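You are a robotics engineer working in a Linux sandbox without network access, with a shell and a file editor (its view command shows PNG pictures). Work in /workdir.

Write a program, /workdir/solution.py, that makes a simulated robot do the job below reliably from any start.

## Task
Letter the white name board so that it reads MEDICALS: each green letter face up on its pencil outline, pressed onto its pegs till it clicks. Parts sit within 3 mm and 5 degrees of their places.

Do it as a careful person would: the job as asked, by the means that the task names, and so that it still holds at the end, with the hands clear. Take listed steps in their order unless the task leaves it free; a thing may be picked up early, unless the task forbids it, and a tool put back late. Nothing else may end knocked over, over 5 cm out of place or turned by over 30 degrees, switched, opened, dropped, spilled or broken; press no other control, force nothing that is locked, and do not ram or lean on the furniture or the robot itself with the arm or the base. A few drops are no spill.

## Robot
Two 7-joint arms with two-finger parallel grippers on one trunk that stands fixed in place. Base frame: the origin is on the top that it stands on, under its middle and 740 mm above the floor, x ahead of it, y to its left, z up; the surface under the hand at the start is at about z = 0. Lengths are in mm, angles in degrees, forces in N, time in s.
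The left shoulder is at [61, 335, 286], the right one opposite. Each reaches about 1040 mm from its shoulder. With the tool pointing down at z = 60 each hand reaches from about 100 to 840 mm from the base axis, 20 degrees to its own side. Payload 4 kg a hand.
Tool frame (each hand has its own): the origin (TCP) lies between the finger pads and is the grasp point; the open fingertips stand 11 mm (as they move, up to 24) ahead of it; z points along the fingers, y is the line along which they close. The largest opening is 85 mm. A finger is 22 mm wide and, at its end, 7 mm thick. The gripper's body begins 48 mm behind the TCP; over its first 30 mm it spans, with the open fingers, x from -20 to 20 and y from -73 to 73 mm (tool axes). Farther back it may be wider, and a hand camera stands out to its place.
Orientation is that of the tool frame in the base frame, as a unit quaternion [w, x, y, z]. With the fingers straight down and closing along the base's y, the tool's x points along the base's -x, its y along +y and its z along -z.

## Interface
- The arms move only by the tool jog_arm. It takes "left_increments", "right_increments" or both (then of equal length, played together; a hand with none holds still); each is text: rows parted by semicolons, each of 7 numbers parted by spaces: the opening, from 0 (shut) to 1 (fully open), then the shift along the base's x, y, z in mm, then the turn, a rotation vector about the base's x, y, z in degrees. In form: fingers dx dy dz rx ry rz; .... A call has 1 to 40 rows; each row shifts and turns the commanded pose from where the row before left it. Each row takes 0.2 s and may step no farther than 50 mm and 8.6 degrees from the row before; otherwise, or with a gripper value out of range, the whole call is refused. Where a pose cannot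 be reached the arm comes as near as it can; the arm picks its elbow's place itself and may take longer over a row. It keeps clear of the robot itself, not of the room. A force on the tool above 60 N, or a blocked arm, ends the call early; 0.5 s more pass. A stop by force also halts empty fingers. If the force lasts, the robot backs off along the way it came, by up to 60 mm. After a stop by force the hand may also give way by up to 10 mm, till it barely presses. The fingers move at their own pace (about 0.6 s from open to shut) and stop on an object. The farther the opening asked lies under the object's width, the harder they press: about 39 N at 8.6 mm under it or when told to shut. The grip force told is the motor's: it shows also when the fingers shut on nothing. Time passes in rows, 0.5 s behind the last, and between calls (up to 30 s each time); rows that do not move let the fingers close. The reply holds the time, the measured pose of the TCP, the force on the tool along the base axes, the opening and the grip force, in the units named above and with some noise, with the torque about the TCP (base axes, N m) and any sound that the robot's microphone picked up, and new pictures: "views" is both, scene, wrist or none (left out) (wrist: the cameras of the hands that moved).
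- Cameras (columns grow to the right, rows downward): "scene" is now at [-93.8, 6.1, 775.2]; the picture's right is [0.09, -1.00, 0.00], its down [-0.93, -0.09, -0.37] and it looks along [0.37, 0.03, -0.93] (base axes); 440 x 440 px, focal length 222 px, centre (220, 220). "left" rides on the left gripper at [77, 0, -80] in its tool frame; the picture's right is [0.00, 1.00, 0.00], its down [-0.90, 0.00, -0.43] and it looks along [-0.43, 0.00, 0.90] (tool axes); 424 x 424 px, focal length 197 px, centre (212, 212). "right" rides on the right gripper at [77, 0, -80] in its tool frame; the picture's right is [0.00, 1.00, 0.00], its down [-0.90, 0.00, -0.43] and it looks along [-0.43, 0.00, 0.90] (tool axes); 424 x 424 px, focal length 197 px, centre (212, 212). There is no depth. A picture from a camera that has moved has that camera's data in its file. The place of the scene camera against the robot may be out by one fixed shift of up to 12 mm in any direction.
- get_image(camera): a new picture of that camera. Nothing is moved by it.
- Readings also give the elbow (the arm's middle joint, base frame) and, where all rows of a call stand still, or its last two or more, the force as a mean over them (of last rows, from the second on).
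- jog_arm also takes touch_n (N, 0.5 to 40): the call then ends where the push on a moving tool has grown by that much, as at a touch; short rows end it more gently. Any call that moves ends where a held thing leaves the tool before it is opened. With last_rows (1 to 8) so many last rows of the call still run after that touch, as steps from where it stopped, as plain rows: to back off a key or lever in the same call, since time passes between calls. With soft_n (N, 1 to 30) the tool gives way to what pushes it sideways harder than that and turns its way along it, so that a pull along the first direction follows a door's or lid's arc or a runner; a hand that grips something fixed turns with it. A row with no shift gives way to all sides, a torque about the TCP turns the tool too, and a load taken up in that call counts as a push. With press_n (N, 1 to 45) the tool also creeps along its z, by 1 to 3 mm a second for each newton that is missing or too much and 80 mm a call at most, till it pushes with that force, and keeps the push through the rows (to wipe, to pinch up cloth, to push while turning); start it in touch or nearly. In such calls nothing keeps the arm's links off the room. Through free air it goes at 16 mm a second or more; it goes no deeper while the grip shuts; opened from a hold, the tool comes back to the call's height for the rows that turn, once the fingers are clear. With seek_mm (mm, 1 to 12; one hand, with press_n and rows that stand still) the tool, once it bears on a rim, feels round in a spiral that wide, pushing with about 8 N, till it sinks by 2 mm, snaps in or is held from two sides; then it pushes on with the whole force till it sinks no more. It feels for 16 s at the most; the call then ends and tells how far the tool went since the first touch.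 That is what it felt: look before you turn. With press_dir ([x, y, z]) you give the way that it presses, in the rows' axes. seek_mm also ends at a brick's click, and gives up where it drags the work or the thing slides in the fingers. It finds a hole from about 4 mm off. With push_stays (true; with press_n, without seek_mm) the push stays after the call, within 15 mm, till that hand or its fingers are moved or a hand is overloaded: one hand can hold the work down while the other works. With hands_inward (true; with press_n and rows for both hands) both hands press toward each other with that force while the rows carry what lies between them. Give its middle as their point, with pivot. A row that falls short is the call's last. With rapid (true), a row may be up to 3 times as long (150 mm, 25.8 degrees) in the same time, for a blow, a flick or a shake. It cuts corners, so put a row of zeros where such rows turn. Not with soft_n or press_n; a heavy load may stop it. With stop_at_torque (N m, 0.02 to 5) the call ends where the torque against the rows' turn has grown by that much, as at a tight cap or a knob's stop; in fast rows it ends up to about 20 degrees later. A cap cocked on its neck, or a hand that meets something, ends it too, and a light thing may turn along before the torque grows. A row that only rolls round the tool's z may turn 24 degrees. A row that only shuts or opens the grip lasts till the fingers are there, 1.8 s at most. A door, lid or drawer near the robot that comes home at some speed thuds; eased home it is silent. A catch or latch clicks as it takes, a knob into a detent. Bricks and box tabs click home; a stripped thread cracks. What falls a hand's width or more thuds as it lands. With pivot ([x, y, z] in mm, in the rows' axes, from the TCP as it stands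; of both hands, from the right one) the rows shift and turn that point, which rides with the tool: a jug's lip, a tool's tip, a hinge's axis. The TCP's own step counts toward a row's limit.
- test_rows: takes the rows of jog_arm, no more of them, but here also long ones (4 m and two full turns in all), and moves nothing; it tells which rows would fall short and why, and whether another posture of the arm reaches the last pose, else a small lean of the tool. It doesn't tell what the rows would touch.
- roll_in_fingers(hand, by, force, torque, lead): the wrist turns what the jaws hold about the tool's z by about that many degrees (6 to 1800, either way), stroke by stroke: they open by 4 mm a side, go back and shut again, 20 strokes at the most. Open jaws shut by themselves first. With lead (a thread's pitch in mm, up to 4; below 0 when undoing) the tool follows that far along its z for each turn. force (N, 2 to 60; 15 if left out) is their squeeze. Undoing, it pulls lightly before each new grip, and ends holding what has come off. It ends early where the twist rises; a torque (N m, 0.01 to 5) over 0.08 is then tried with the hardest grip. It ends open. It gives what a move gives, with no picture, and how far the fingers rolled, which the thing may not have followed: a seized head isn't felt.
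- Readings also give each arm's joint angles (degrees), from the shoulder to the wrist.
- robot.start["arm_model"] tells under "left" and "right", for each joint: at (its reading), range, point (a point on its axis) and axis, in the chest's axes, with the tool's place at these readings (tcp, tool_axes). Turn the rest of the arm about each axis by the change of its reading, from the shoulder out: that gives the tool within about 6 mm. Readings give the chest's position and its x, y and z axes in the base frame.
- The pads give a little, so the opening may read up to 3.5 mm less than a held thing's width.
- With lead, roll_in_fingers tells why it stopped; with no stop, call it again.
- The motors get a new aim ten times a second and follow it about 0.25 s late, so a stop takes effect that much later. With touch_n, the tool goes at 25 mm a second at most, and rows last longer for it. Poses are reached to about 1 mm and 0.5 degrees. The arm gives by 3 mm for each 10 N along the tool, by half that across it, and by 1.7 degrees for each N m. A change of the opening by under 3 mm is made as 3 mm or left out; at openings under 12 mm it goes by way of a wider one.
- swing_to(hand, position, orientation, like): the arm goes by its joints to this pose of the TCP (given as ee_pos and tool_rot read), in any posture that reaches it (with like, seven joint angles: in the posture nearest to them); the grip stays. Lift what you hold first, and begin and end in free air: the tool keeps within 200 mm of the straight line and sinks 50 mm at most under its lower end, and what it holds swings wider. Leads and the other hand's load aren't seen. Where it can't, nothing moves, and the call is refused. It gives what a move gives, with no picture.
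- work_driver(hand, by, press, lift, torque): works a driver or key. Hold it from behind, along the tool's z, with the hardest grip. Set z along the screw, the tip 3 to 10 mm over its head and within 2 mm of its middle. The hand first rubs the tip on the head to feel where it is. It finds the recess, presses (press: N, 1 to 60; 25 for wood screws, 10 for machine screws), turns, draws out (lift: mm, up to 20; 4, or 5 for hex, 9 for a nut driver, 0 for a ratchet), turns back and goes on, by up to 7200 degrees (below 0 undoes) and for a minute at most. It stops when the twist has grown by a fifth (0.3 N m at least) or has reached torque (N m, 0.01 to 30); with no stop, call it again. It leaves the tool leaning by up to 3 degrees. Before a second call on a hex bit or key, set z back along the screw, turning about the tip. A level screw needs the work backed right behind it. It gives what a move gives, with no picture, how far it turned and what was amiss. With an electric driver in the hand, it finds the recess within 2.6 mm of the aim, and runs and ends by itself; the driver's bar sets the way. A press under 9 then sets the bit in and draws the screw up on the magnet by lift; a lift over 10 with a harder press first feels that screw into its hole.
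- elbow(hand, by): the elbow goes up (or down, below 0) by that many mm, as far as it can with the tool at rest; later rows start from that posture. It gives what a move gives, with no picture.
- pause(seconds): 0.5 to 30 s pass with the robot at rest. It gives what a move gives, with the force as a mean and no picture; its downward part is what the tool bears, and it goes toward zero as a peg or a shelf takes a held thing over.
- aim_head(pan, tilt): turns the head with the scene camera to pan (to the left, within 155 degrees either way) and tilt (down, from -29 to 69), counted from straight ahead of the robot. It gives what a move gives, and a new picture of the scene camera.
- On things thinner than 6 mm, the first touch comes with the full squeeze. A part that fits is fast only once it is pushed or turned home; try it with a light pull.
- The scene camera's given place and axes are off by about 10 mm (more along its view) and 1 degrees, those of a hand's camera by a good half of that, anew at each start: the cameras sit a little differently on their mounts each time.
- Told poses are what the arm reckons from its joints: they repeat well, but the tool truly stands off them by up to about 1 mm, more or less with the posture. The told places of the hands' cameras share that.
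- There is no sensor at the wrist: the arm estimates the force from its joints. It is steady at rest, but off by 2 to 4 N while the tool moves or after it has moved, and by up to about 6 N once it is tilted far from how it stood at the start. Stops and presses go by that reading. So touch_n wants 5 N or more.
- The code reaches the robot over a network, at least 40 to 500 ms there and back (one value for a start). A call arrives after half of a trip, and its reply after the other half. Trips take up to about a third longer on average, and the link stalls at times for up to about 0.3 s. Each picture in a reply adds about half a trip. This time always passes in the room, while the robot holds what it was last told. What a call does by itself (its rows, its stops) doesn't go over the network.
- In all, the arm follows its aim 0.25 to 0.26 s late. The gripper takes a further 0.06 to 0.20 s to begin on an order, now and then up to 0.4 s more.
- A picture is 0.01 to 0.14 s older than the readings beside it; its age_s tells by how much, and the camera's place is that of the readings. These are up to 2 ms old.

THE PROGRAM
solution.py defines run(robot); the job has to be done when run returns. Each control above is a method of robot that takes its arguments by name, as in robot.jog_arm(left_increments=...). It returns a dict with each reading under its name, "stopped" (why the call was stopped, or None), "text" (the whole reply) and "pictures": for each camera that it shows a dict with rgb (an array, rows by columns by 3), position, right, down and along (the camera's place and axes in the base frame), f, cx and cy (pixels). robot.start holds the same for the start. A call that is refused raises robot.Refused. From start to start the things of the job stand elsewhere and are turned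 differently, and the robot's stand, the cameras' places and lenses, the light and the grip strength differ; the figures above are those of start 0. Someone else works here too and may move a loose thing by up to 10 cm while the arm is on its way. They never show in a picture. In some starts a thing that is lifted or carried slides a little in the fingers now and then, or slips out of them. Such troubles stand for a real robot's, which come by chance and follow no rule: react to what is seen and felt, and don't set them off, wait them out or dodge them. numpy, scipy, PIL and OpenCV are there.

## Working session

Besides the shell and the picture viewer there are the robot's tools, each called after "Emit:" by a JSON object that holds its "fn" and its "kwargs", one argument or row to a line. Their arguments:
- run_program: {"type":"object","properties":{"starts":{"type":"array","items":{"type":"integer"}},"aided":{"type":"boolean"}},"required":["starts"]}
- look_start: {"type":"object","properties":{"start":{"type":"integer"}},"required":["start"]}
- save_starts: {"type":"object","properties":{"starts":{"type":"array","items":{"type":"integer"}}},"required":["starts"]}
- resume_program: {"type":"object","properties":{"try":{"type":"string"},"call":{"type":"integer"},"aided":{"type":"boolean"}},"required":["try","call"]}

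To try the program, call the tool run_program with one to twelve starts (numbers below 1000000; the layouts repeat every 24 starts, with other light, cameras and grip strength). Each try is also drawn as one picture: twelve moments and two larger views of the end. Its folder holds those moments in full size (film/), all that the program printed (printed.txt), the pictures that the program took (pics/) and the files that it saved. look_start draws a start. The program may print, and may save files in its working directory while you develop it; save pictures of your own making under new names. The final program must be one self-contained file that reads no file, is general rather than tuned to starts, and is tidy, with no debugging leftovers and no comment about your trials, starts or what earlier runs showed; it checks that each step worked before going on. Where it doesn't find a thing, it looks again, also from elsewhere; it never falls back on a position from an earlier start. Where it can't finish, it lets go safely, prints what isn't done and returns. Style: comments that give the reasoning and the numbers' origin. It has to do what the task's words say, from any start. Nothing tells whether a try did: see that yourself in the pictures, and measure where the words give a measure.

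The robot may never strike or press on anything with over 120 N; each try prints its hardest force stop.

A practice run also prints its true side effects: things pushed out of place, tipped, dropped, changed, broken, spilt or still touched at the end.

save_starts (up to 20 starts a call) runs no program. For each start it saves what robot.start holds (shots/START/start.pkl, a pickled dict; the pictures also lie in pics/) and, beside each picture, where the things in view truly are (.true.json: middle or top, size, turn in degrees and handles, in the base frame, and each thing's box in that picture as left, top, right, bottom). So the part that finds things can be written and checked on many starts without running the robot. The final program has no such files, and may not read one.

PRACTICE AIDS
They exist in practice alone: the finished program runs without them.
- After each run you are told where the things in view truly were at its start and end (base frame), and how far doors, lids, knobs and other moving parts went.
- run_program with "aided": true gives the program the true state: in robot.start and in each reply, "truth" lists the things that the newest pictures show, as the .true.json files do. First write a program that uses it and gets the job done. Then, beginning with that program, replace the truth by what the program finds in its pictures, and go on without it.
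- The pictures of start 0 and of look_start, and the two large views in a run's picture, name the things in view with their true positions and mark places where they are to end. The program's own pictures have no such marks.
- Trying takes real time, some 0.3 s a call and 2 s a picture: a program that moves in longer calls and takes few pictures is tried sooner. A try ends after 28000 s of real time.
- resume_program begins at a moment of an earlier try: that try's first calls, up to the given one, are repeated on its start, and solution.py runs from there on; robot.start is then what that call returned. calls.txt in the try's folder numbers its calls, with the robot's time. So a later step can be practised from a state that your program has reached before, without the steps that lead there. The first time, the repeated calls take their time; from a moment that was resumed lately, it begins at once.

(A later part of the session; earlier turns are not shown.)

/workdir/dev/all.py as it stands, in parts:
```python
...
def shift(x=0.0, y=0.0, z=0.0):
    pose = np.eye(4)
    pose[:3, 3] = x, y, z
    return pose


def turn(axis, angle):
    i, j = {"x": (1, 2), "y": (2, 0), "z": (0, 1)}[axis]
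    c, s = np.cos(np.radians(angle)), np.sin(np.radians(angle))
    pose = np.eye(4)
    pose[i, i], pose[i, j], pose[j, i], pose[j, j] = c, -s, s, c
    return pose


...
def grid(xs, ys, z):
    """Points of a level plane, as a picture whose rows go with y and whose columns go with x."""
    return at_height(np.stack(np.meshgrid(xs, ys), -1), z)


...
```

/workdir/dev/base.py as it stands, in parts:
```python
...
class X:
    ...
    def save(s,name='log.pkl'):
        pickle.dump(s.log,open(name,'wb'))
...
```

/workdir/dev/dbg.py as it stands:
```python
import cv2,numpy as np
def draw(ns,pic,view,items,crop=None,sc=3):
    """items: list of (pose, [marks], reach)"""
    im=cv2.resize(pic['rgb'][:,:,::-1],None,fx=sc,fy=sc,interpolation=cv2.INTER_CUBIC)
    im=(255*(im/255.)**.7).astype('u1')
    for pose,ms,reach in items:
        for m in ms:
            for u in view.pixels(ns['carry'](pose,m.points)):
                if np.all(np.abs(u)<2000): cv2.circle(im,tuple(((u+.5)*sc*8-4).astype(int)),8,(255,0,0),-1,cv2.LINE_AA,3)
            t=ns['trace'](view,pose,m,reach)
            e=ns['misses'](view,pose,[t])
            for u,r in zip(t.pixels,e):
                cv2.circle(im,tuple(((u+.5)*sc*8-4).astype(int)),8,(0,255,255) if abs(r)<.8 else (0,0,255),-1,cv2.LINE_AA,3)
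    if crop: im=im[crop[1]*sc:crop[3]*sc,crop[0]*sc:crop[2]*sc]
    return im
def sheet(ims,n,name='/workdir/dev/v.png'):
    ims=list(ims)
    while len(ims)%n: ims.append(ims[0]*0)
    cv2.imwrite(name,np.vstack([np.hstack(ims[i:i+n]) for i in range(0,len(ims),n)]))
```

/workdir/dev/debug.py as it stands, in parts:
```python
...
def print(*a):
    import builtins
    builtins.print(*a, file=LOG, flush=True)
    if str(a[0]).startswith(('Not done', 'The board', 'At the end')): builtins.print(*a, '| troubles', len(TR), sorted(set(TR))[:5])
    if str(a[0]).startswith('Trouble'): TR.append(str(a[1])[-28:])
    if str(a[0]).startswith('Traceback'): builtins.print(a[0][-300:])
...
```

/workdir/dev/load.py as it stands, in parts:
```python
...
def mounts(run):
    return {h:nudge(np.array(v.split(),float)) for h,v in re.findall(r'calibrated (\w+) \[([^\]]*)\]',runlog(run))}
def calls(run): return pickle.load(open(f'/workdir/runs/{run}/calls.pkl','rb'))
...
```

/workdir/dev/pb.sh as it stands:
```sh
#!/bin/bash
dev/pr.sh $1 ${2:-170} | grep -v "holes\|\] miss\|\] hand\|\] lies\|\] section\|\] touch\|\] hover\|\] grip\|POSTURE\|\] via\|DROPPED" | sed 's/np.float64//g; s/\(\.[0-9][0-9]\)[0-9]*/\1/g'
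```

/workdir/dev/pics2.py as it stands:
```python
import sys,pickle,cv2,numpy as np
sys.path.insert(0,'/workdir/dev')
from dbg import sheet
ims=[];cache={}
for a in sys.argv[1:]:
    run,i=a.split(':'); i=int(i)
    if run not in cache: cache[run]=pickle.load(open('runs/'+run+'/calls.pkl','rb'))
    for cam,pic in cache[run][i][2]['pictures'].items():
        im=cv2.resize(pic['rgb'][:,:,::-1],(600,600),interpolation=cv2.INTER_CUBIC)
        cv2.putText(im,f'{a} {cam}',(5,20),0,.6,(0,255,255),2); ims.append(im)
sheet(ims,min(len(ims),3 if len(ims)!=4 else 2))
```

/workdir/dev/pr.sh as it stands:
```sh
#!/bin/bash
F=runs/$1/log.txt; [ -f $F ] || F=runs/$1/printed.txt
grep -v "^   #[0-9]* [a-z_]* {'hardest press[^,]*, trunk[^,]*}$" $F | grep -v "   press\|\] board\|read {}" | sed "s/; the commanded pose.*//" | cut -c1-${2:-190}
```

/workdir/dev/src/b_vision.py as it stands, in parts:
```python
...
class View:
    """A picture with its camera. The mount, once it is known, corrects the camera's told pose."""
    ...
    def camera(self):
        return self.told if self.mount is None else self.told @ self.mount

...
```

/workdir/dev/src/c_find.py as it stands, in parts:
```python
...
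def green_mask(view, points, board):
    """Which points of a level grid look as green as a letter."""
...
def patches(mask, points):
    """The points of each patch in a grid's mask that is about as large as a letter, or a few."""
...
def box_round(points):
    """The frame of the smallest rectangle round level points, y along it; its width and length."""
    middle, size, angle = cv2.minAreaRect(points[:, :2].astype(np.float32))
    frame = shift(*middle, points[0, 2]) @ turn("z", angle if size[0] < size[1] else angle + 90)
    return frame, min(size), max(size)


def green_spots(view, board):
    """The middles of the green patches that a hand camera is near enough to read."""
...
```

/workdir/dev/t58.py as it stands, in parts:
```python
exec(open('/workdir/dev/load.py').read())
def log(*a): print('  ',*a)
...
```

```bash
cd /workdir; cat > dev/tr.py <<'E'
import pickle,sys,numpy as np
run,name=sys.argv[1:3]; lo,hi=(int(x) for x in sys.argv[3:5])
c=pickle.load(open(f'/workdir/runs/{run}/calls.pkl','rb')); last=None
for i in range(lo,min(hi,len(c))):
    n,kw,r=c[i]
    if isinstance(r,dict):
        for x in r.get('truth') or []:
            if x['name']==name:
                s={k:v for k,v in x.items() if k not in('name','box','handles','boxes')}
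                if s!=last: print(i,n,kw.get('camera'),s)
                last=s
E
python3 dev/tr.py 040_start328 "letter i" 170 390 | cut -c1-220; grep -v "hardest press" runs/040_start328/log.txt | sed -n '/^\[224 t502\] PLAN/,/^\[279/p' | grep -v "lies\|\] board\|via\|holes\|section" | cut -c1-150 | head -50;  python3 dev/pics2.py 040_start328:224 040_start328:228 040_start328:232
```

```text
170 swing_to None {'centre': [262.0, 56.0, 26.0], 'size': [13.0, 54.0, 16.0], 'yaw': 65.0, 'tilt': 180, 'foot_top_z': [18.0, 34.0]}
216 jog_arm None {'centre': [261.0, 55.0, 26.0], 'size': [13.0, 54.0, 16.0], 'yaw': 65.0, 'tilt': 180, 'foot_top_z': [18.0, 34.0]}
382 jog_arm None {'centre': [261.0, 56.0, 27.0], 'size': [13.0, 54.0, 16.0], 'yaw': 65.0, 'tilt': 179, 'foot_top_z': [18.0, 36.0]}
383 jog_arm None {'centre': [260.0, 56.0, 68.0], 'size': [13.0, 54.0, 16.0], 'yaw': 65.0, 'tilt': 178, 'foot_top_z': [60.0, 77.0]}
384 swing_to None {'centre': [427.0, 0.0, 77.0], 'size': [13.0, 54.0, 16.0], 'yaw': 39.0, 'tilt': 178, 'foot_top_z': [68.0, 85.0]}
385 jog_arm None {'centre': [426.0, 1.0, 55.0], 'size': [13.0, 54.0, 16.0], 'yaw': 40.0, 'tilt': 178, 'foot_top_z': [46.0, 64.0]}
386 jog_arm None {'centre': [426.0, 1.0, 13.0], 'size': [13.0, 54.0, 16.0], 'yaw': 40.0, 'tilt': 178, 'foot_top_z': [4.0, 21.0]}
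387 jog_arm None {'centre': [427.0, 1.0, 9.0], 'size': [13.0, 54.0, 16.0], 'yaw': 40.0, 'tilt': 178, 'foot_top_z': [0.0, 18.0]}
388 jog_arm None {'centre': [426.0, 2.0, 8.0], 'size': [13.0, 54.0, 16.0], 'yaw': 39.0, 'tilt': 180, 'foot_top_z': [0.0, 16.0]}
[224 t502] PLAN I right 25.58 Grip(x=0, y=0, heading=0, width=54, pressing=0) False tilt 0
[227 t506] read {}
[230 t510] read {}
[232 t516] read {'I': ([260.1, 55.7, 34.0], 180)}
[232 t516] PLAN I right 26.08 Grip(x=np.float64(-0.0), y=np.float64(0.0), heading=165, width=np.float64(54.172591430852506), pressing=inf) False tilt 
[235 t523] read {}
[235 t523] hover I [0. 0. 0. 0. 0. 0.]
Trouble: the right hand didn't get where it was sent
[240 t532] read {}
[242 t538] read {'I': ([260.4, 55.6, 34.0], 180)}
[242 t538] PLAN I left 26.1 Grip(x=0, y=0, heading=0, width=54, pressing=0) False tilt 0
   POSTURE [10.8 -2.  10.4 79.8  0.5 90.1 -0.6] [ 0.   -1.6   0.   79.46  0.   90.14 -0.  ]
[246 t550] read {'I': ([259.2, 55.5, 34.0], 180)}
[246 t550] hover I [-1.15 -0.09  0.    0.    0.    0.  ]
Trouble: the left hand didn't get where it was sent
[251 t561] read {'I': ([260.9, 56.6, 34.0], 180)}
[251 t561] PLAN I left 27.7 Grip(x=0, y=0, heading=180, width=54, pressing=0) False tilt 0
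[254 t570] read {}
[257 t580] read {'I': ([262.0, 56.2, 34.0], 180)}
[257 t580] PLAN I left 27.78 Grip(x=np.float64(-0.0), y=np.float64(0.0), heading=90, width=np.float64(12.540000000000001), pressing=inf) False tilt 0
[260 t585] read {'I': ([260.3, 55.6, 34.0], 180)}
[260 t585] hover I [-1.76 -0.61  0.    0.    0.    1.04]
Trouble: the left hand didn't get where it was sent
[265 t595] read {'I': ([261.6, 56.4, 34.0], 180)}
[265 t595] PLAN I left 28.28 Grip(x=0, y=0, heading=0, width=54, pressing=0) False tilt 20
[268 t600] read {}
[271 t605] read {'I': ([261.6, 56.1, 34.0], 180)}
[271 t605] PLAN I left 28.4 Grip(x=0, y=0, heading=180, width=54, pressing=0) False tilt 0
[274 t615] read {}
[274 t615] hover I [0. 0. 0. 0. 0. 0.]
Trouble: the left hand didn't get where it was sent
```

View /workdir/dev/v.png

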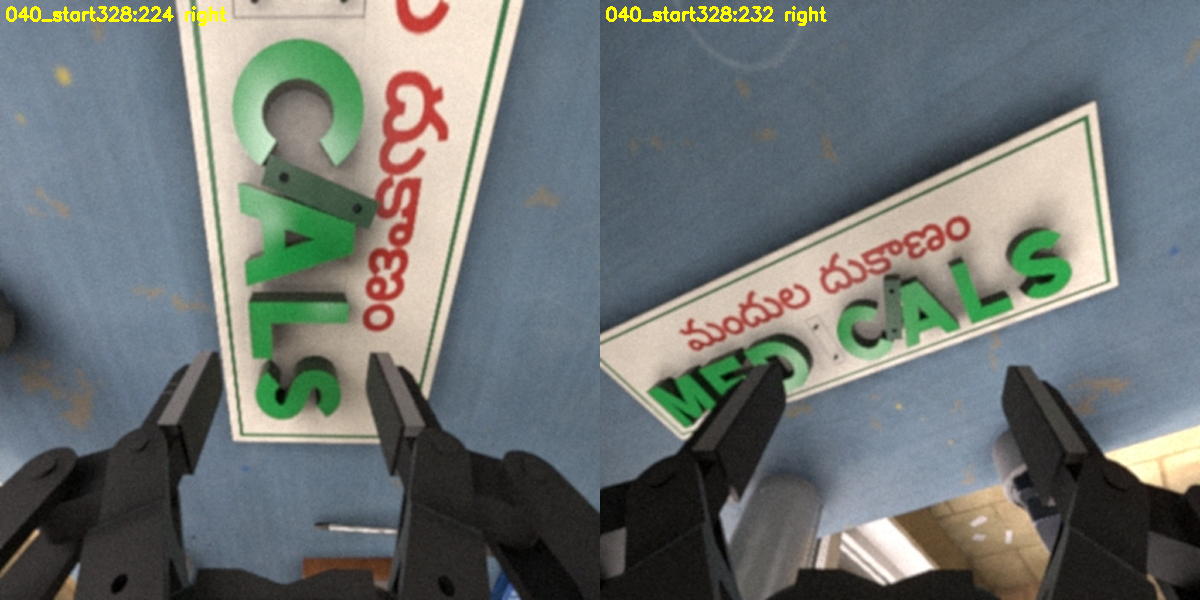

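```bash
cd /workdir; dev/pb.sh 040_start331 130 | grep -v "BOARD\|footprint" | sed -n '/PLAN I/,$p' | grep "I'\|PLAN I\|DROP\|Trouble\|DRAG\|leads" | head -60 | cut -c1-130;  python3 dev/tr.py 040_start331 "letter i" 0 620 | grep -v "swing_to\|get_image"| cut -c1-170 | tail -32 | sed "s/'size': [^]]*], //"
```

```text
[62 t154] PLAN I right 0.08 Grip(x=0, y=0, heading=0, width=54, pressing=inf) False tilt 60
[65 t166] read {'I': ([401.7, 29.8, 6.2], 90)}
[68 t175] read {'I': ([400.0, 30.1, 6.2], 90), 'M': ([322.3, 77.5, 0.0], 0)}
   DROP at [305.4, 4.7, 95.7]
Trouble: the right hand lost its letter
[99 t257] read {'E': ([303.4, -5.2, 0.0], 0), 'I': ([400.5, 29.6, 6.2], 90)}
Trouble: the fingers didn't close on the C
[126 t315] PLAN I right 2.57 Grip(x=0, y=0, heading=0, width=54, pressing=inf) False tilt 60
[129 t322] read {'I': ([399.9, 31.9, 6.2], 90)}
   DROP at [516.6, 2.2, 106.6]
Trouble: the right hand lost its letter
[139 t353] read {'I': ([515.5, 0.1, 0.0], 0)}
[139 t353] PLAN I right 0.04 Grip(x=0, y=0, heading=0, width=54, pressing=0) True tilt 0
[142 t358] read {'I': ([515.4, 3.0, 6.2], 90)}
[142 t358] PLAN I left 0.61 Grip(x=0, y=0, heading=0, width=54, pressing=inf) False tilt 60
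[184 t460] read {'I': ([344.6, 278.5, 0.0], 0), 'D': ([258.4, 345.5, 0.0], 0)}
[184 t460] PLAN I left 0.48 Grip(x=0, y=0, heading=0, width=54, pressing=0) True tilt 0
   DROP at [176.3, -98.3, 95.6]
Trouble: the left hand lost its letter
   DROP at [163.6, -103.3, 95.2]
Trouble: the left hand lost its letter
[276 t672] PLAN I right 9.31 Grip(x=0, y=0, heading=0, width=54, pressing=inf) False tilt 36
Trouble: the right hand didn't get where it was sent
[294 t730] PLAN I right 6.57 Grip(x=0, y=0, heading=270, width=16.0, pressing=inf) False tilt 0
Trouble: the right hand didn't get where it was sent
[302 t757] read {'I': ([515.3, 0.1, 0.0], 0)}
[302 t757] PLAN I right 26.78 Grip(x=(0.0), y=(0.0), heading=345, width=(54.17), pressi
[302 t757] DRAG I [494.13  12.85   8.  ] [-53.62 -45.     0.  ]
[310 t786] read {'I': ([505.3, 12.6, 4.0], 0)}
[310 t786] PLAN I right 11.0 Grip(x=0, y=0, heading=0, width=54, pressing=0) False tilt 0
[313 t792] read {'I': ([504.6, 13.4, 6.2], 90)}
[313 t792] PLAN I left 7.6 Grip(x=0, y=0, heading=0, width=54, pressing=inf) False tilt 60
[320 t808] read {'I': ([497.7, 27.9, 6.2], 90)}
[320 t808] PLAN I left 7.7 Grip(x=0, y=0, heading=0, width=54, pressing=inf) False tilt 60
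[326 t821] read {'I': ([499.8, 16.9, 0.0], 0)}
[326 t821] PLAN I left 6.28 Grip(x=(0.0), y=(0.0), heading=90, width=(12.54), pressing=
[329 t826] read {'I': ([497.2, 16.2, 0.0], 0)}
Trouble: the left hand didn't get where it was sent
[338 t850] read {'I': ([499.4, 17.1, 0.0], 0)}
[338 t850] PLAN I left 7.14 Grip(x=0, y=0, heading=0, width=54, pressing=0) True tilt 0
Trouble: the left hand didn't get where it was sent
[347 t872] read {'I': ([497.1, 27.1, 6.2], 90)}
[347 t872] PLAN I right 8.25 Grip(x=0, y=0, heading=0, width=54, pressing=inf) False tilt 60
[355 t893] read {'I': ([500.1, 8.0, 0.0], 0)}
[355 t893] PLAN I right 7.75 Grip(x=0, y=0, heading=0, width=54, pressing=0) True tilt 0
[358 t899] read {'I': ([508.8, 12.7, 6.2], 90)}
[358 t899] PLAN I right 8.35 Grip(x=0, y=0, heading=0, width=54, pressing=inf) False tilt 60
[366 t923] read {'I': ([503.1, 18.6, 0.0], 0)}
[366 t923] PLAN I right 26.2 Grip(x=(0.0), y=(0.0), heading=270, width=(12.54), pressin
[366 t923] DRAG I [486.3   22.45   8.  ] [-35.   -60.62   0.  ]
[380 t965] PLAN I right 1.08 Grip(x=0, y=0, heading=0, width=54, pressing=inf) False tilt 60
Trouble: the right hand didn't get where it was sent
[394 t1005] PLAN I right 6.0 Grip(x=0, y=0, heading=270, width=16.0, pressing=inf) False tilt 0
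Trouble: the right hand didn't get where it was sent
[408 t1050] PLAN I left 21.5 Grip(x=0, y=0, heading=0, width=54, pressing=inf) False tilt 60
[408 t1050] DRAG I [504.97 -31.18   5.48] [-12.16 -68.94   0.  ]
[422 t1098] PLAN I right 0.41 Grip(x=0, y=0, heading=0, width=54, pressing=inf) False tilt 60
Trouble: the right hand didn't get where it was sent
[436 t1137] PLAN I right 6.0 Grip(x=0, y=0, heading=270, width=16.0, pressing=inf) False tilt 0
Trouble: the right hand didn't get where it was sent
0 start None {'centre': [407.0, 27.0, 7.0], 'yaw': -32.0, 'tilt': 90, 'foot_top_z': [0.0, 13.0]}
131 jog_arm None {'centre': [407.0, 27.0, 7.0], 'yaw': -96.0, 'tilt': 90, 'foot_top_z': [0.0, 13.0]}
132 jog_arm None {'centre': [408.0, 28.0, 76.0], 'yaw': -90.0, 'tilt': 90, 'foot_top_z': [70.0, 83.0]}
133 jog_arm None {'centre': [408.0, 28.0, 137.0], 'yaw': -133.0, 'tilt': 90, 'foot_top_z': [130.0, 143.0]}
283 jog_arm None {'centre': [517.0, 2.0, 22.0], 'yaw': -122.0, 'tilt': 1, 'foot_top_z': [14.0, 31.0]}
284 jog_arm None {'centre': [517.0, 2.0, 22.0], 'yaw': -122.0, 'tilt': 0, 'foot_top_z': [14.0, 30.0]}
298 jog_arm None {'centre': [517.0, 3.0, 22.0], 'yaw': -122.0, 'tilt': 0, 'foot_top_z': [14.0, 30.0]}
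299 jog_arm None {'centre': [517.0, 2.0, 22.0], 'yaw': -122.0, 'tilt': 0, 'foot_top_z': [14.0, 30.0]}
305 jog_arm None {'centre': [517.0, 3.0, 22.0], 'yaw': -122.0, 'tilt': 0, 'foot_top_z': [14.0, 30.0]}
306 jog_arm None {'centre': [506.0, 14.0, 22.0], 'yaw': -105.0, 'tilt': 0, 'foot_top_z': [14.0, 30.0]}
370 jog_arm None {'centre': [476.0, -26.0, 19.0], 'yaw': -101.0, 'tilt': 32, 'foot_top_z': [2.0, 36.0]}
371 jog_arm None {'centre': [484.0, -18.0, 22.0], 'yaw': -115.0, 'tilt': 0, 'foot_top_z': [14.0, 30.0]}
398 jog_arm None {'centre': [483.0, -21.0, 22.0], 'yaw': -114.0, 'tilt': 0, 'foot_top_z': [14.0, 30.0]}
399 jog_arm None {'centre': [483.0, -22.0, 22.0], 'yaw': -114.0, 'tilt': 0, 'foot_top_z': [14.0, 30.0]}
412 jog_arm None {'centre': [477.0, -75.0, 21.0], 'yaw': -126.0, 'tilt': 45, 'foot_top_z': [3.0, 39.0]}
413 jog_arm None {'centre': [478.0, -62.0, 22.0], 'yaw': -117.0, 'tilt': 0, 'foot_top_z': [14.0, 30.0]}
440 jog_arm None {'centre': [477.0, -64.0, 22.0], 'yaw': -117.0, 'tilt': 2, 'foot_top_z': [14.0, 30.0]}
441 jog_arm None {'centre': [476.0, -65.0, 22.0], 'yaw': -118.0, 'tilt': 0, 'foot_top_z': [14.0, 30.0]}
453 jog_arm None {'centre': [477.0, -65.0, 22.0], 'yaw': -118.0, 'tilt': 0, 'foot_top_z': [14.0, 30.0]}
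454 jog_arm None {'centre': [471.0, -112.0, 20.0], 'yaw': -128.0, 'tilt': 39, 'foot_top_z': [2.0, 39.0]}
455 jog_arm None {'centre': [487.0, -73.0, 21.0], 'yaw': 29.0, 'tilt': 90, 'foot_top_z': [14.0, 27.0]}
465 jog_arm None {'centre': [487.0, -73.0, 20.0], 'yaw': 147.0, 'tilt': 90, 'foot_top_z': [14.0, 27.0]}
466 jog_arm None {'centre': [487.0, -73.0, 21.0], 'yaw': -39.0, 'tilt': 90, 'foot_top_z': [14.0, 27.0]}
```

```bash
cd /workdir; cat dev/t57.py | head -40; python3 dev/pics2.py 040_start331:139 040_start331:142 040_start331:302
```

```text
exec(open('dev/load.py').read())
import subprocess
# old against new map, on the recorded pictures of several runs
src_old=''.join(open(f).read() for f in sorted(glob.glob('/workdir/dev/src_032/*.py'))); old={'log':log}; exec(src_old,old)
ims=[]
for run in ['036_start303','036_start305','033_start248','033_start250','033_start246']:
    C=calls(run); M=mounts(run); row=[]
    b=nudge(np.array(re.findall(r'calibrated \w+ \[[^\]]*\] \[([^\]]*)\]',runlog(run))[0].split(),float))
    for R,VV in ((old['Room'],old['View']),(Room,View)):
        r=R()
        for i,(n,kw,rep) in enumerate(C[:280]):
            if isinstance(rep,dict) and n in('start','get_image','aim_head'):
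                for cam in rep['pictures']:
                    if i>6 and cam!='scene' and rep.get(cam+'_grip_width',85)<56: continue
                    r.note(VV(rep,cam,M.get(cam) if i>3 else None),b if i else None)
        a=np.dstack([r.seen*120+r.certain*135]*3).astype(np.uint8)
        a[(r.maps['tall']>0)&(r.seen==0)]=(0,0,160); a[(r.maps['edge']>0)&(r.maps['tall']<0)]=(160,0,0)
        row.append(cv2.resize(a[10:200,10:140],None,fx=2.5,fy=2.5,interpolation=0))
    ims.append(np.vstack(row))
cv2.imwrite('dev/v.png',np.hstack(ims))
```

View /workdir/dev/v.png

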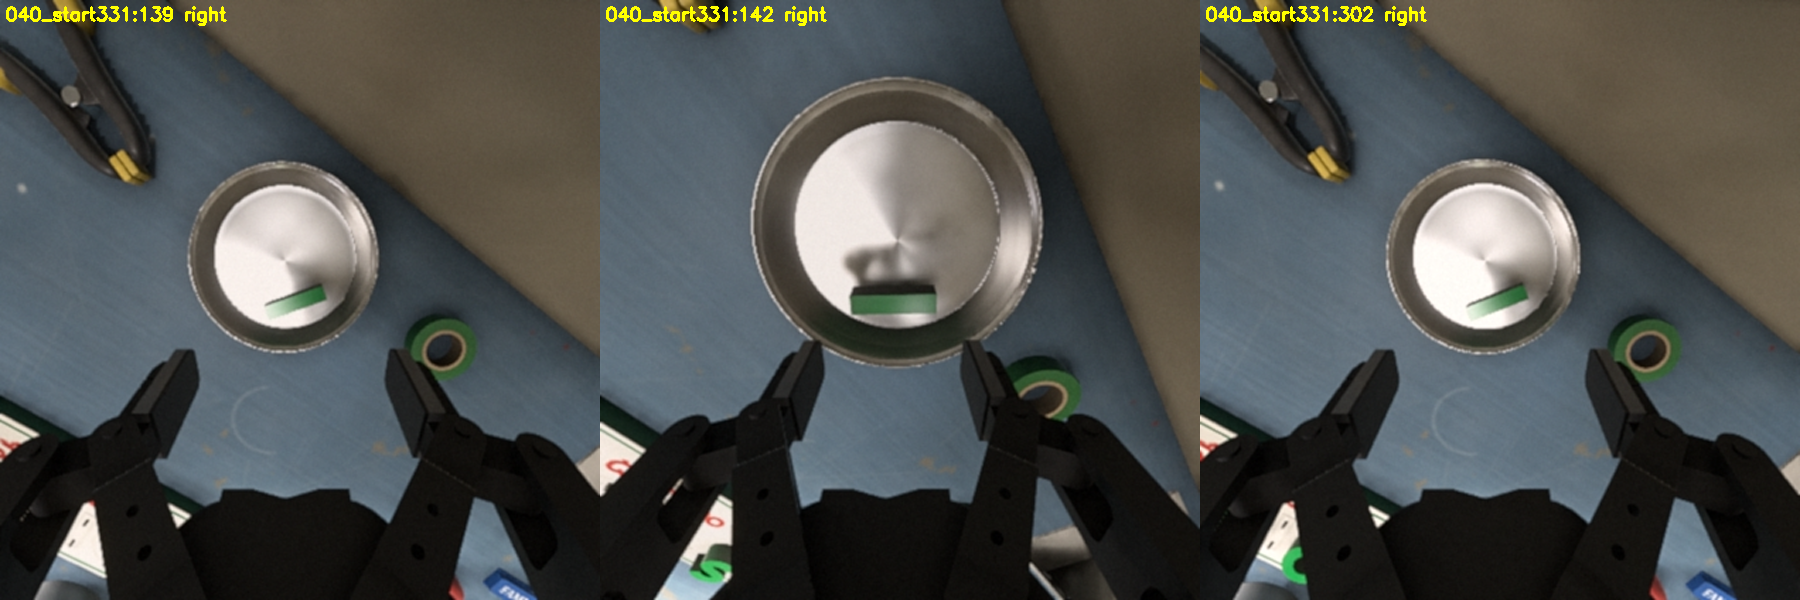

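```bash
cd /workdir; python3 dev/tr.py 040_start334 "letter i" 0 620 | cut -c1-170 | tail -3 | sed "s/'size': [^]]*], //"; python3 dev/tr.py 040_start335 "letter c" 0 620 | cut -c1-170 | tail -14 | sed "s/'size': [^]]*], //";  dev/pb.sh 040_start335 130 | grep -v "BOARD" | grep "C'\|PLAN C\|DROP\|Trouble\|DRAG\|leads\|footprint" | tail -42 | cut -c1-120; dev/pb.sh 040_start334 130 | grep "I'\|PLAN I\|DROP\|Trouble\|DRAG\|leads\|footprint" | tail -22 | cut -c1-140
```

```text
341 jog_arm None {'centre': [396.0, -90.0, 7.0], 'yaw': 4.0, 'tilt': 90, 'foot_top_z': [0.0, 13.0]}
342 jog_arm None {'centre': [396.0, -90.0, 76.0], 'yaw': 11.0, 'tilt': 90, 'foot_top_z': [69.0, 83.0]}
343 swing_to None {'centre': [647.0, -153.0, 7.0], 'yaw': -64.0, 'tilt': 90, 'foot_top_z': [0.0, 13.0]}
72 jog_arm None {'centre': [495.0, 169.0, 8.0], 'yaw': 90.0, 'tilt': 0, 'foot_top_z': [0.0, 16.0]}
73 jog_arm None {'centre': [496.0, 170.0, 79.0], 'yaw': 90.0, 'tilt': 0, 'foot_top_z': [71.0, 87.0]}
74 swing_to None {'centre': [355.0, 115.0, 26.0], 'yaw': -24.0, 'tilt': 0, 'foot_top_z': [18.0, 34.0]}
84 jog_arm None {'centre': [354.0, 115.0, 72.0], 'yaw': -24.0, 'tilt': 0, 'foot_top_z': [64.0, 80.0]}
85 swing_to None {'centre': [525.0, 1.0, 80.0], 'yaw': -122.0, 'tilt': 0, 'foot_top_z': [71.0, 88.0]}
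86 get_image left {'centre': [525.0, 1.0, 80.0], 'yaw': -122.0, 'tilt': 0, 'foot_top_z': [72.0, 88.0]}
87 jog_arm None {'centre': [533.0, 20.0, 21.0], 'yaw': 153.0, 'tilt': 90, 'foot_top_z': [-3.0, 45.0]}
192 jog_arm None {'centre': [531.0, 20.0, 21.0], 'yaw': 153.0, 'tilt': 90, 'foot_top_z': [-2.0, 45.0]}
193 jog_arm None {'centre': [531.0, 20.0, 71.0], 'yaw': 154.0, 'tilt': 90, 'foot_top_z': [47.0, 94.0]}
194 swing_to None {'centre': [634.0, 136.0, 22.0], 'yaw': 23.0, 'tilt': 180, 'foot_top_z': [14.0, 30.0]}
252 jog_arm None {'centre': [634.0, 136.0, 79.0], 'yaw': 23.0, 'tilt': 180, 'foot_top_z': [71.0, 87.0]}
253 swing_to None {'centre': [522.0, 103.0, 21.0], 'yaw': 166.0, 'tilt': 90, 'foot_top_z': [-3.0, 45.0]}
282 jog_arm None {'centre': [523.0, 63.0, 21.0], 'yaw': 103.0, 'tilt': 90, 'foot_top_z': [-1.0, 44.0]}
283 jog_arm None {'centre': [522.0, 64.0, 21.0], 'yaw': 103.0, 'tilt': 90, 'foot_top_z': [-3.0, 45.0]}
Trouble: the left hand lost its letter
[66 t156] PLAN C left 0.98 Grip(x=2.5, y=0, heading=0, width=54, pressing=0) True tilt 0
[70 t168] read {'C': ([494.8, 169.0, 0.0], 0), 'D': ([518.6, 258.1, 0.0], 0)}
   DROP at [356.3, 126.2, 96.0]
Trouble: the left hand lost its letter
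[78 t190] read {'M': ([439.6, 87.8, 0.0], 0), 'C': ([355.9, 115.0, 18.0], 0)}
[78 t190] PLAN C left 6.4 Grip(x=(0.16), y=(-0.63), heading=15, width=(5
[81 t196] read {'C': ([356.2, 114.5, 18.0], 0)}
Trouble: the C slipped out of the fingers
[187 t408] footprint 0.0 [532.4   26.98] 63 8 35 1.23
[187 t408] footprint 5.0 [533.8   26.28] 63 13 48 0.63
[187 t408] footprint 10.0 [534.34  25.91] 66 11 50 0.75
[187 t408] PLAN C left 2.01 Grip(x=0, y=0, heading=0, width=62, pressing=inf) False tilt 60
   DROP at [579.1, 155.6, 176.1]
Trouble: the left hand lost its letter
[204 t447] read {'C': ([635.1, 133.5, 32.3], 179)}
[244 t524] PLAN C left 6.23 Grip(x=(-1.64), y=(-0.94), heading=120, width=np.float6
[248 t532] read {'C': ([634.8, 135.5, 29.9], 180)}
   DROP at [518.3, 73.7, 96.0]
Trouble: the left hand lost its letter
[263 t576] footprint 0.0 [518.94 106.28] 75 16 41 0.56
[263 t576] footprint 5.0 [519.58 106.28] 81 19 43 0.5
[263 t576] footprint 10.0 [520.03 105.49] 79 18 46 0.45
[263 t576] footprint 15.0 [520.64 105.58] 77 19 48 0.51
[263 t576] footprint 20.0 [521.58 105.3 ] 76 19 50 0.57
[263 t576] PLAN C left 0.06 Grip(x=0, y=0, heading=0, width=62, pressing=inf) False tilt 60
Trouble: the left hand didn't get where it was sent
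[277 t609] footprint 0.0 [519.56 106.34] 80 17 40 0.56
[277 t609] footprint 5.0 [519.49 106.22] 82 19 44 0.5
[277 t609] footprint 10.0 [520.06 105.78] 79 18 47 0.45
[277 t609] footprint 15.0 [520.69 105.84] 77 19 49 0.5
[277 t609] footprint 20.0 [521.8  105.49] 76 19 51 0.55
[277 t609] PLAN C left 5.75 Grip(x=0, y=0, heading=0, width=62, pressing=inf) False tilt 60
Trouble: the fingers didn't close on the C
[329 t747] leads [[273.0, -477.0], [678.0, -45.0], [545.0, 61.0], [291.0, 284.0], [296.0, 134.0], [301.0, -16.0]]
[355 t809] leads [[273.0, -477.0], [677.0, -44.0], [545.0, 63.0], [293.0, 285.0], [298.0, 135.0], [303.0, -15.0]]
[380 t868] leads [[273.0, -477.0], [678.0, -44.0], [546.0, 62.0], [293.0, 284.0], [298.0, 135.0], [302.0, -15.0]]
[406 t939] leads [[273.0, -478.0], [678.0, -44.0], [545.0, 62.0], [293.0, 285.0], [298.0, 135.0], [303.0, -15.0]]
[431 t1007] leads [[273.0, -478.0], [679.0, -45.0], [546.0, 62.0], [293.0, 285.0], [298.0, 135.0], [302.0, -15.0]]
[456 t1062] leads [[273.0, -477.0], [677.0, -44.0], [545.0, 62.0], [293.0, 284.0], [298.0, 134.0], [302.0, -16.0]]
[482 t1122] leads [[273.0, -478.0], [677.0, -45.0], [545.0, 62.0], [294.0, 285.0], [298.0, 135.0], [303.0, -15.0]]
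[507 t1180] leads [[273.0, -478.0], [677.0, -44.0], [545.0, 61.0], [293.0, 284.0], [297.0, 134.0], [302.0, -16.0]]
[302 t728] DRAG I [363.1  -75.71   8.  ] [65.78 23.94  0.  ]
[313 t760] read {'I': ([351.0, -95.0, 0.0], 0)}
[313 t760] PLAN I left 21.17 Grip(x=0, y=0, heading=180, width=54, pressing=0) True tilt 0
[313 t760] DRAG I [365.   -78.23   8.  ] [65.78 23.94  0.  ]
[324 t793] read {'I': ([353.9, -99.7, 0.0], 0)}
[324 t793] PLAN I left 4.75 Grip(x=(0.0), y=(0.0), heading=195, width=(54.17), pressing
[327 t804] read {'I': ([359.6, -102.7, 6.2], 90)}
[327 t804] PLAN I left 23.74 Grip(x=0, y=0, heading=0, width=54, pressing=inf) False tilt 60
[327 t804] DRAG I [355.5  -77.07   5.48] [65.78 23.94  0.  ]
[336 t830] read {'I': ([388.0, -89.3, 6.2], 90)}
[336 t830] PLAN I left 0.2 Grip(x=0, y=0, heading=0, width=54, pressing=inf) False tilt 60
[339 t836] read {'I': ([387.4, -91.5, 6.2], 90)}
   DROP at [515.0, -96.9, 216.6]
Trouble: the left hand lost its letter
[377 t914] leads [[298.0, -618.0], [368.0, -260.0], [354.0, -188.0], [684.0, -164.0], [343.0, -139.0], [324.0, -44.0], [303.0, 62.
[406 t966] leads [[298.0, -618.0], [369.0, -263.0], [354.0, -187.0], [684.0, -165.0], [344.0, -142.0], [324.0, -44.0], [303.0, 62.
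[437 t1024] leads [[298.0, -618.0], [369.0, -263.0], [684.0, -165.0], [355.0, -187.0], [343.0, -138.0], [325.0, -46.0], [303.0, 63
[466 t1081] leads [[298.0, -618.0], [369.0, -262.0], [684.0, -164.0], [354.0, -186.0], [344.0, -134.0], [326.0, -45.0], [303.0, 63
[495 t1137] leads [[299.0, -618.0], [684.0, -163.0], [354.0, -187.0], [344.0, -140.0], [367.0, -242.0], [324.0, -45.0], [303.0, 63
[524 t1188] leads [[298.0, -618.0], [368.0, -259.0], [355.0, -188.0], [684.0, -166.0], [343.0, -138.0], [324.0, -44.0], [304.0, 62
[553 t1244] leads [[298.0, -619.0], [355.0, -188.0], [683.0, -165.0], [367.0, -244.0], [344.0, -135.0], [326.0, -45.0], [304.0, 61
[582 t1300] leads [[298.0, -618.0], [355.0, -189.0], [685.0, -166.0], [367.0, -243.0], [344.0, -135.0], [324.0, -44.0], [303.0, 62
```

```bash
cd /workdir; cat > dev/near.py <<'E'
import pickle, numpy as np,sys
run=sys.argv[1]; lo,hi,x,y=(int(v) for v in sys.argv[2:6])
c=pickle.load(open(f'/workdir/runs/{run}/calls.pkl','rb')); o=[]
for i in range(lo,min(hi,len(c))):
    n,kw,r=c[i]
    if n=='get_image':
        p=r['pictures'][kw['camera']]
        e=np.array(p['position']);a=np.array(p['along']); t=e+a*(10-e[2])/a[2]
        if np.linalg.norm(t[:2]-(x,y))<80 and e[2]<400: o.append(i)
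print(o)
E
python3 dev/near.py 040_start335 255 420 522 64; python3 dev/near.py 040_start334 340 470 647 -153; python3 dev/pics2.py 040_start335:$(python3 dev/near.py 040_start335 284 420 522 64 | tr -d '[],' | cut -d' ' -f1) 040_start335:$(python3 dev/near.py 040_start335 330 420 522 64 | tr -d '[],' | cut -d' ' -f1) 040_start334:$(python3 dev/near.py 040_start334 378 470 647 -153 | tr -d '[],' | cut -d' ' -f1)
```

```text
[257, 259, 261, 263, 266, 271, 273, 275, 277, 280, 287, 289, 291, 293, 295, 297, 299, 301, 303, 305, 307, 309, 313, 315, 317, 337, 339, 341, 343, 363, 365, 367, 369, 388, 390, 392, 394, 414, 416, 418]
[371, 400, 431, 460]
```

View /workdir/dev/v.png

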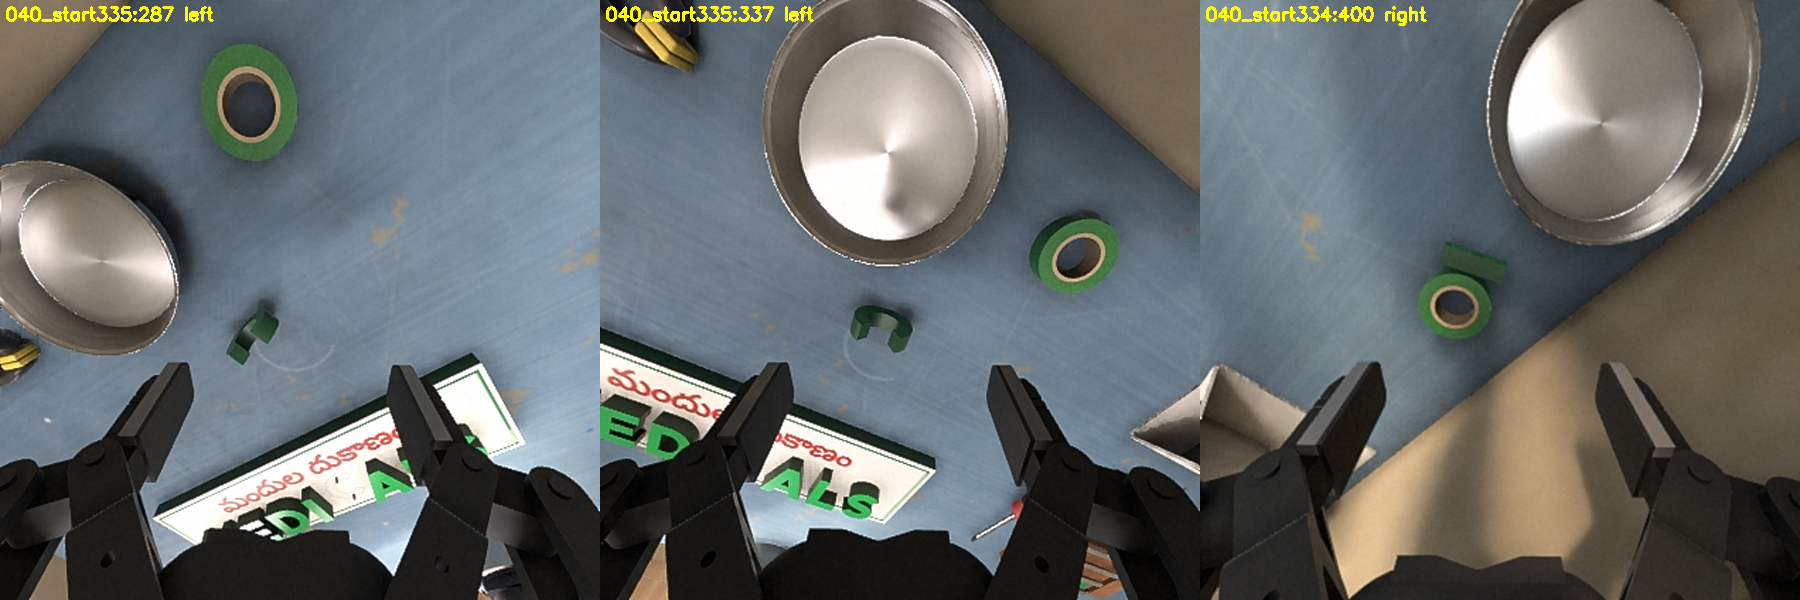

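```bash
cd /workdir; cat > dev/t60.py <<'E'
exec(open('/workdir/dev/load.py').read())
from PIL import Image
run='040_start335'; C=calls(run); M=mounts(run)
board=shift(297,135,18)@turn('z',-88); spot=np.array([522,64,16.])
rows=[]
for idx in ((289,291,293),(339,341,343),(365,367,369)):
    views=[View(C[i][2],C[i][1]['camera'],M[C[i][1]['camera']],85) for i in idx]
    print([v.camera[:3,3].round() for v in views],[np.round(green_spots(v,board)).tolist() for v in views[:1]])
    steps=np.arange(-70.0,71); row=[]
    for z in (0,5,10,15,20,30,40):
        points=grid(spot[0]+steps,spot[1]+steps,z)
        m=np.array([green_mask(v,points,board) for v in views])
        row.append(np.moveaxis(m,0,-1).astype(np.uint8)*255)
        print(z,[(len(p),np.round(box_round(p)[1:])) for p in patches(m.all(0),points)],end='; ')
    print(); rows.append(np.hstack(row))
Image.fromarray(np.vstack(rows)).resize((141*7*3//2,141*3*3//2),0).save('dev/v.png')
E
python3 dev/t60.py; for f in runs/02[3-9]_*/log.txt runs/03[2349]_*/log.txt; do grep -v "hardest press[^']*'[^']*'[^']*}$" $f | grep "PLAN\|left the tool" | grep -B1 "left the tool" | grep -v "^--" | cut -c1-200 | sed 's/Grip(.*) //; s/{.stopped.*//' | paste - - | cut -c1-110; done 2>/dev/null | awk '{print $4, $7, $9, $(NF)}' | sort | uniq -c
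```

```text
[array([461., -27., 244.]), array([617.,   9., 244.]), array([580., 165., 244.])] [[[654.0, -39.0, 16.0], [285.0, -27.0, 16.0], [281.0, 22.0, 16.0], [524.0, 67.0, 16.0], [281.0, 64.0, 16.0], [284.0, 164.0, 16.0], [286.0, 231.0, 16.0]]]
0 []; 5 []; 10 [(293, array([16., 19.])), (305, array([18., 18.]))]; 15 [(359, array([19., 20.])), (327, array([17., 20.]))]; 20 [(441, array([22., 23.])), (366, array([19., 24.]))]; 30 [(404, array([20., 23.])), (307, array([16., 20.]))]; 40 []; 
[array([460., -34., 243.]), array([618.,   0., 243.]), array([583., 158., 244.])] [[[654.0, -40.0, 16.0], [286.0, -28.0, 16.0], [282.0, 22.0, 16.0], [524.0, 67.0, 16.0], [283.0, 64.0, 16.0], [287.0, 162.0, 16.0]]]
0 []; 5 [(254, array([16., 16.]))]; 10 [(277, array([15., 17.])), (313, array([18., 18.]))]; 15 [(372, array([19., 20.])), (343, array([18., 21.]))]; 20 [(453, array([22., 23.])), (355, array([19., 23.]))]; 30 [(397, array([20., 22.])), (311, array([17., 20.]))]; 40 []; 
[array([463., -26., 244.]), array([619.,  10., 244.]), array([583., 166., 244.])] [[[654.0, -40.0, 16.0], [283.0, 21.0, 16.0], [524.0, 67.0, 16.0], [283.0, 64.0, 16.0], [286.0, 163.0, 16.0]]]
0 []; 5 [(279, array([17., 17.]))]; 10 [(319, array([18., 18.])), (342, array([19., 19.]))]; 15 [(383, array([19., 21.])), (366, array([18., 23.]))]; 20 [(470, array([23., 24.])), (383, array([20., 24.]))]; 30 [(397, array([20., 22.])), (307, array([16., 20.]))]; 40 []; 
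      1    swing_to
      3 A True 0 jog_arm
      2 A True 0 swing_to
      3 C True 0 swing_to
      1 D False 38 swing_to
      1 D False 60 jog_arm
      1 D True -10 jog_arm
      2 D True 0 jog_arm
      7 D True 0 swing_to
      1 E True -20 swing_to
      3 E True 0 swing_to
      1 I False -90 swing_to
      6 I False 60 swing_to
      1 I False 90 swing_to
      6 I True 0 swing_to
      2 L True 0 jog_arm
      2 L True 0 swing_to
      2 M True 0 jog_arm
      2 M True 0 swing_to
      1 S False 0 jog_arm
      5 S True 0 swing_to
      2 jog_arm   jog_arm
      1 t529] left True 0
      1 t547] left True 0
```

View /workdir/dev/v.png

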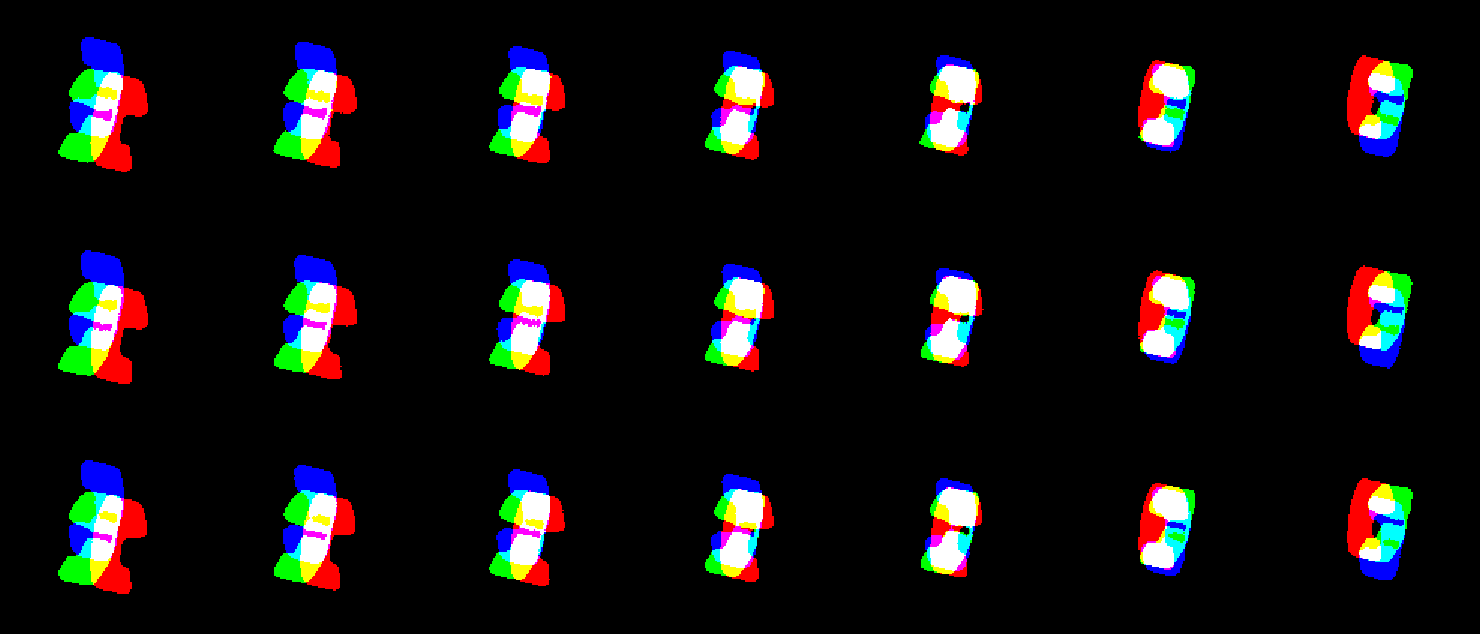

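```bash
cd /workdir; cat > dev/cl.py <<'E'
import pickle,sys,numpy as np
from scipy.spatial.transform import Rotation as R
run=sys.argv[1]; lo,hi=(int(x) for x in sys.argv[2:4])
c=pickle.load(open(f'/workdir/runs/{run}/calls.pkl','rb'))
for i in range(lo,hi+1):
    n,kw,r=c[i]
    if not isinstance(r,dict): print(i,n,r[:100]); continue
    if n=='get_image': print(i,n,kw); continue
    h=kw.get('hand') or ('left' if 'left_increments' in kw else 'right')
    w,x,y,z=r[h+'_tool_rot']; M=R.from_quat((x,y,z,w)).as_matrix()
    print(i,n,h,r[h+'_ee_pos'],'z',M[:,2].round(2),'y',M[:,1].round(2),'w',r[h+'_grip_width'],'F',r[h+'_contact_force'],kw.get('position') and np.round(kw['position']),(r['stopped'] or '')[:90])
E
python3 dev/cl.py 040_start335 264 284; for s in 324 329; do grep -n "60 N\|force" runs/040_start$s/log.txt | grep -v "hardest press[^']*'[^']*'[^']*}$" | cut -c1-260; done
```

```text
264 swing_to left [522.0, 119.1, 96.7] z [-0.09 -0.49 -0.87] y [ 0.98 -0.19  0.  ] w 84.7 F [-0.6, 1.0, -1.9] [523. 119.  97.] 
265 jog_arm left [522.0, 119.1, 96.7] z [-0.09 -0.49 -0.87] y [ 0.98 -0.19  0.  ] w 72.8 F [-0.5, 1.1, -1.9] None 
266 get_image {'camera': 'left'}
267 jog_arm left [522.9, 119.2, 53.2] z [-0.09 -0.49 -0.87] y [ 0.98 -0.19  0.  ] w 73.2 F [0.3, 2.9, 3.0] None stopped in row 12 (left hand): the force on the tool changed by as much as was asked; the 
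268 jog_arm left [522.7, 119.3, 94.1] z [-0.09 -0.49 -0.87] y [ 0.98 -0.19  0.  ] w 72.8 F [0.2, 1.2, 0.3] None 
269 swing_to left [544.6, 58.6, 156.0] z [-0.  0. -1.] y [-0.49 -0.87 -0.  ] w 72.8 F [2.0, 0.2, -0.9] [545.  59. 156.] 
270 jog_arm left [544.7, 58.8, 156.0] z [-0.  0. -1.] y [-0.48 -0.87 -0.  ] w 84.7 F [2.0, 0.2, -0.9] None 
271 get_image {'camera': 'left'}
272 swing_to left [504.1, 78.9, 161.8] z [-0. -0. -1.] y [-0.9   0.44  0.  ] w 84.7 F [0.9, 0.0, -0.6] [504.  79. 162.] 
273 get_image {'camera': 'left'}
274 swing_to left [545.2, 93.4, 161.6] z [-0. -0. -1.] y [-0.44 -0.9   0.  ] w 84.7 F [1.0, -0.6, -1.0] [545.  93. 162.] 
275 get_image {'camera': 'left'}
276 swing_to left [531.4, 134.5, 161.5] z [ 0. -0. -1.] y [ 0.9  -0.44  0.  ] w 84.7 F [0.8, 0.7, -0.4] [531. 134. 162.] 
277 get_image {'camera': 'left'}
278 swing_to left [522.1, 119.2, 117.0] z [-0.1  -0.49 -0.86] y [ 0.98 -0.19 -0.  ] w 84.7 F [0.4, 1.4, -1.0] [523. 119. 117.] 
279 jog_arm left [522.9, 118.7, 116.9] z [-0.1  -0.49 -0.86] y [ 0.98 -0.19 -0.  ] w 72.8 F [1.1, 0.4, -0.3] None 
280 get_image {'camera': 'left'}
281 jog_arm left [522.0, 117.5, 47.5] z [-0.09 -0.5  -0.86] y [ 0.98 -0.19  0.01] w 73.5 F [-0.8, 0.6, 5.4] None 
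282 jog_arm left [522.9, 119.2, 44.7] z [-0.09 -0.49 -0.87] y [ 0.98 -0.19  0.  ] w 0.0 F [-0.5, 0.1, -0.5] None 
283 jog_arm left [522.5, 119.0, 44.7] z [-0.09 -0.49 -0.87] y [ 0.98 -0.19  0.  ] w 72.8 F [-1.3, -0.4, -0.5] None 
284 jog_arm left [522.9, 118.6, 95.3] z [-0.09 -0.49 -0.87] y [ 0.98 -0.19  0.  ] w 72.8 F [-0.2, 1.3, -2.4] None 
318:   #295 swing_to {'stopped': 'stopped (left hand): the force on the tool passed its limit at 60 N (the readings are from after the stop); the commanded pose is now the measured one'}
246:   #227 jog_arm {'stopped': 'stopped in row 1 (right hand): the force on the tool passed its limit at 60 N (the readings are from after the stop); the commanded pose is now the measured one'}
```

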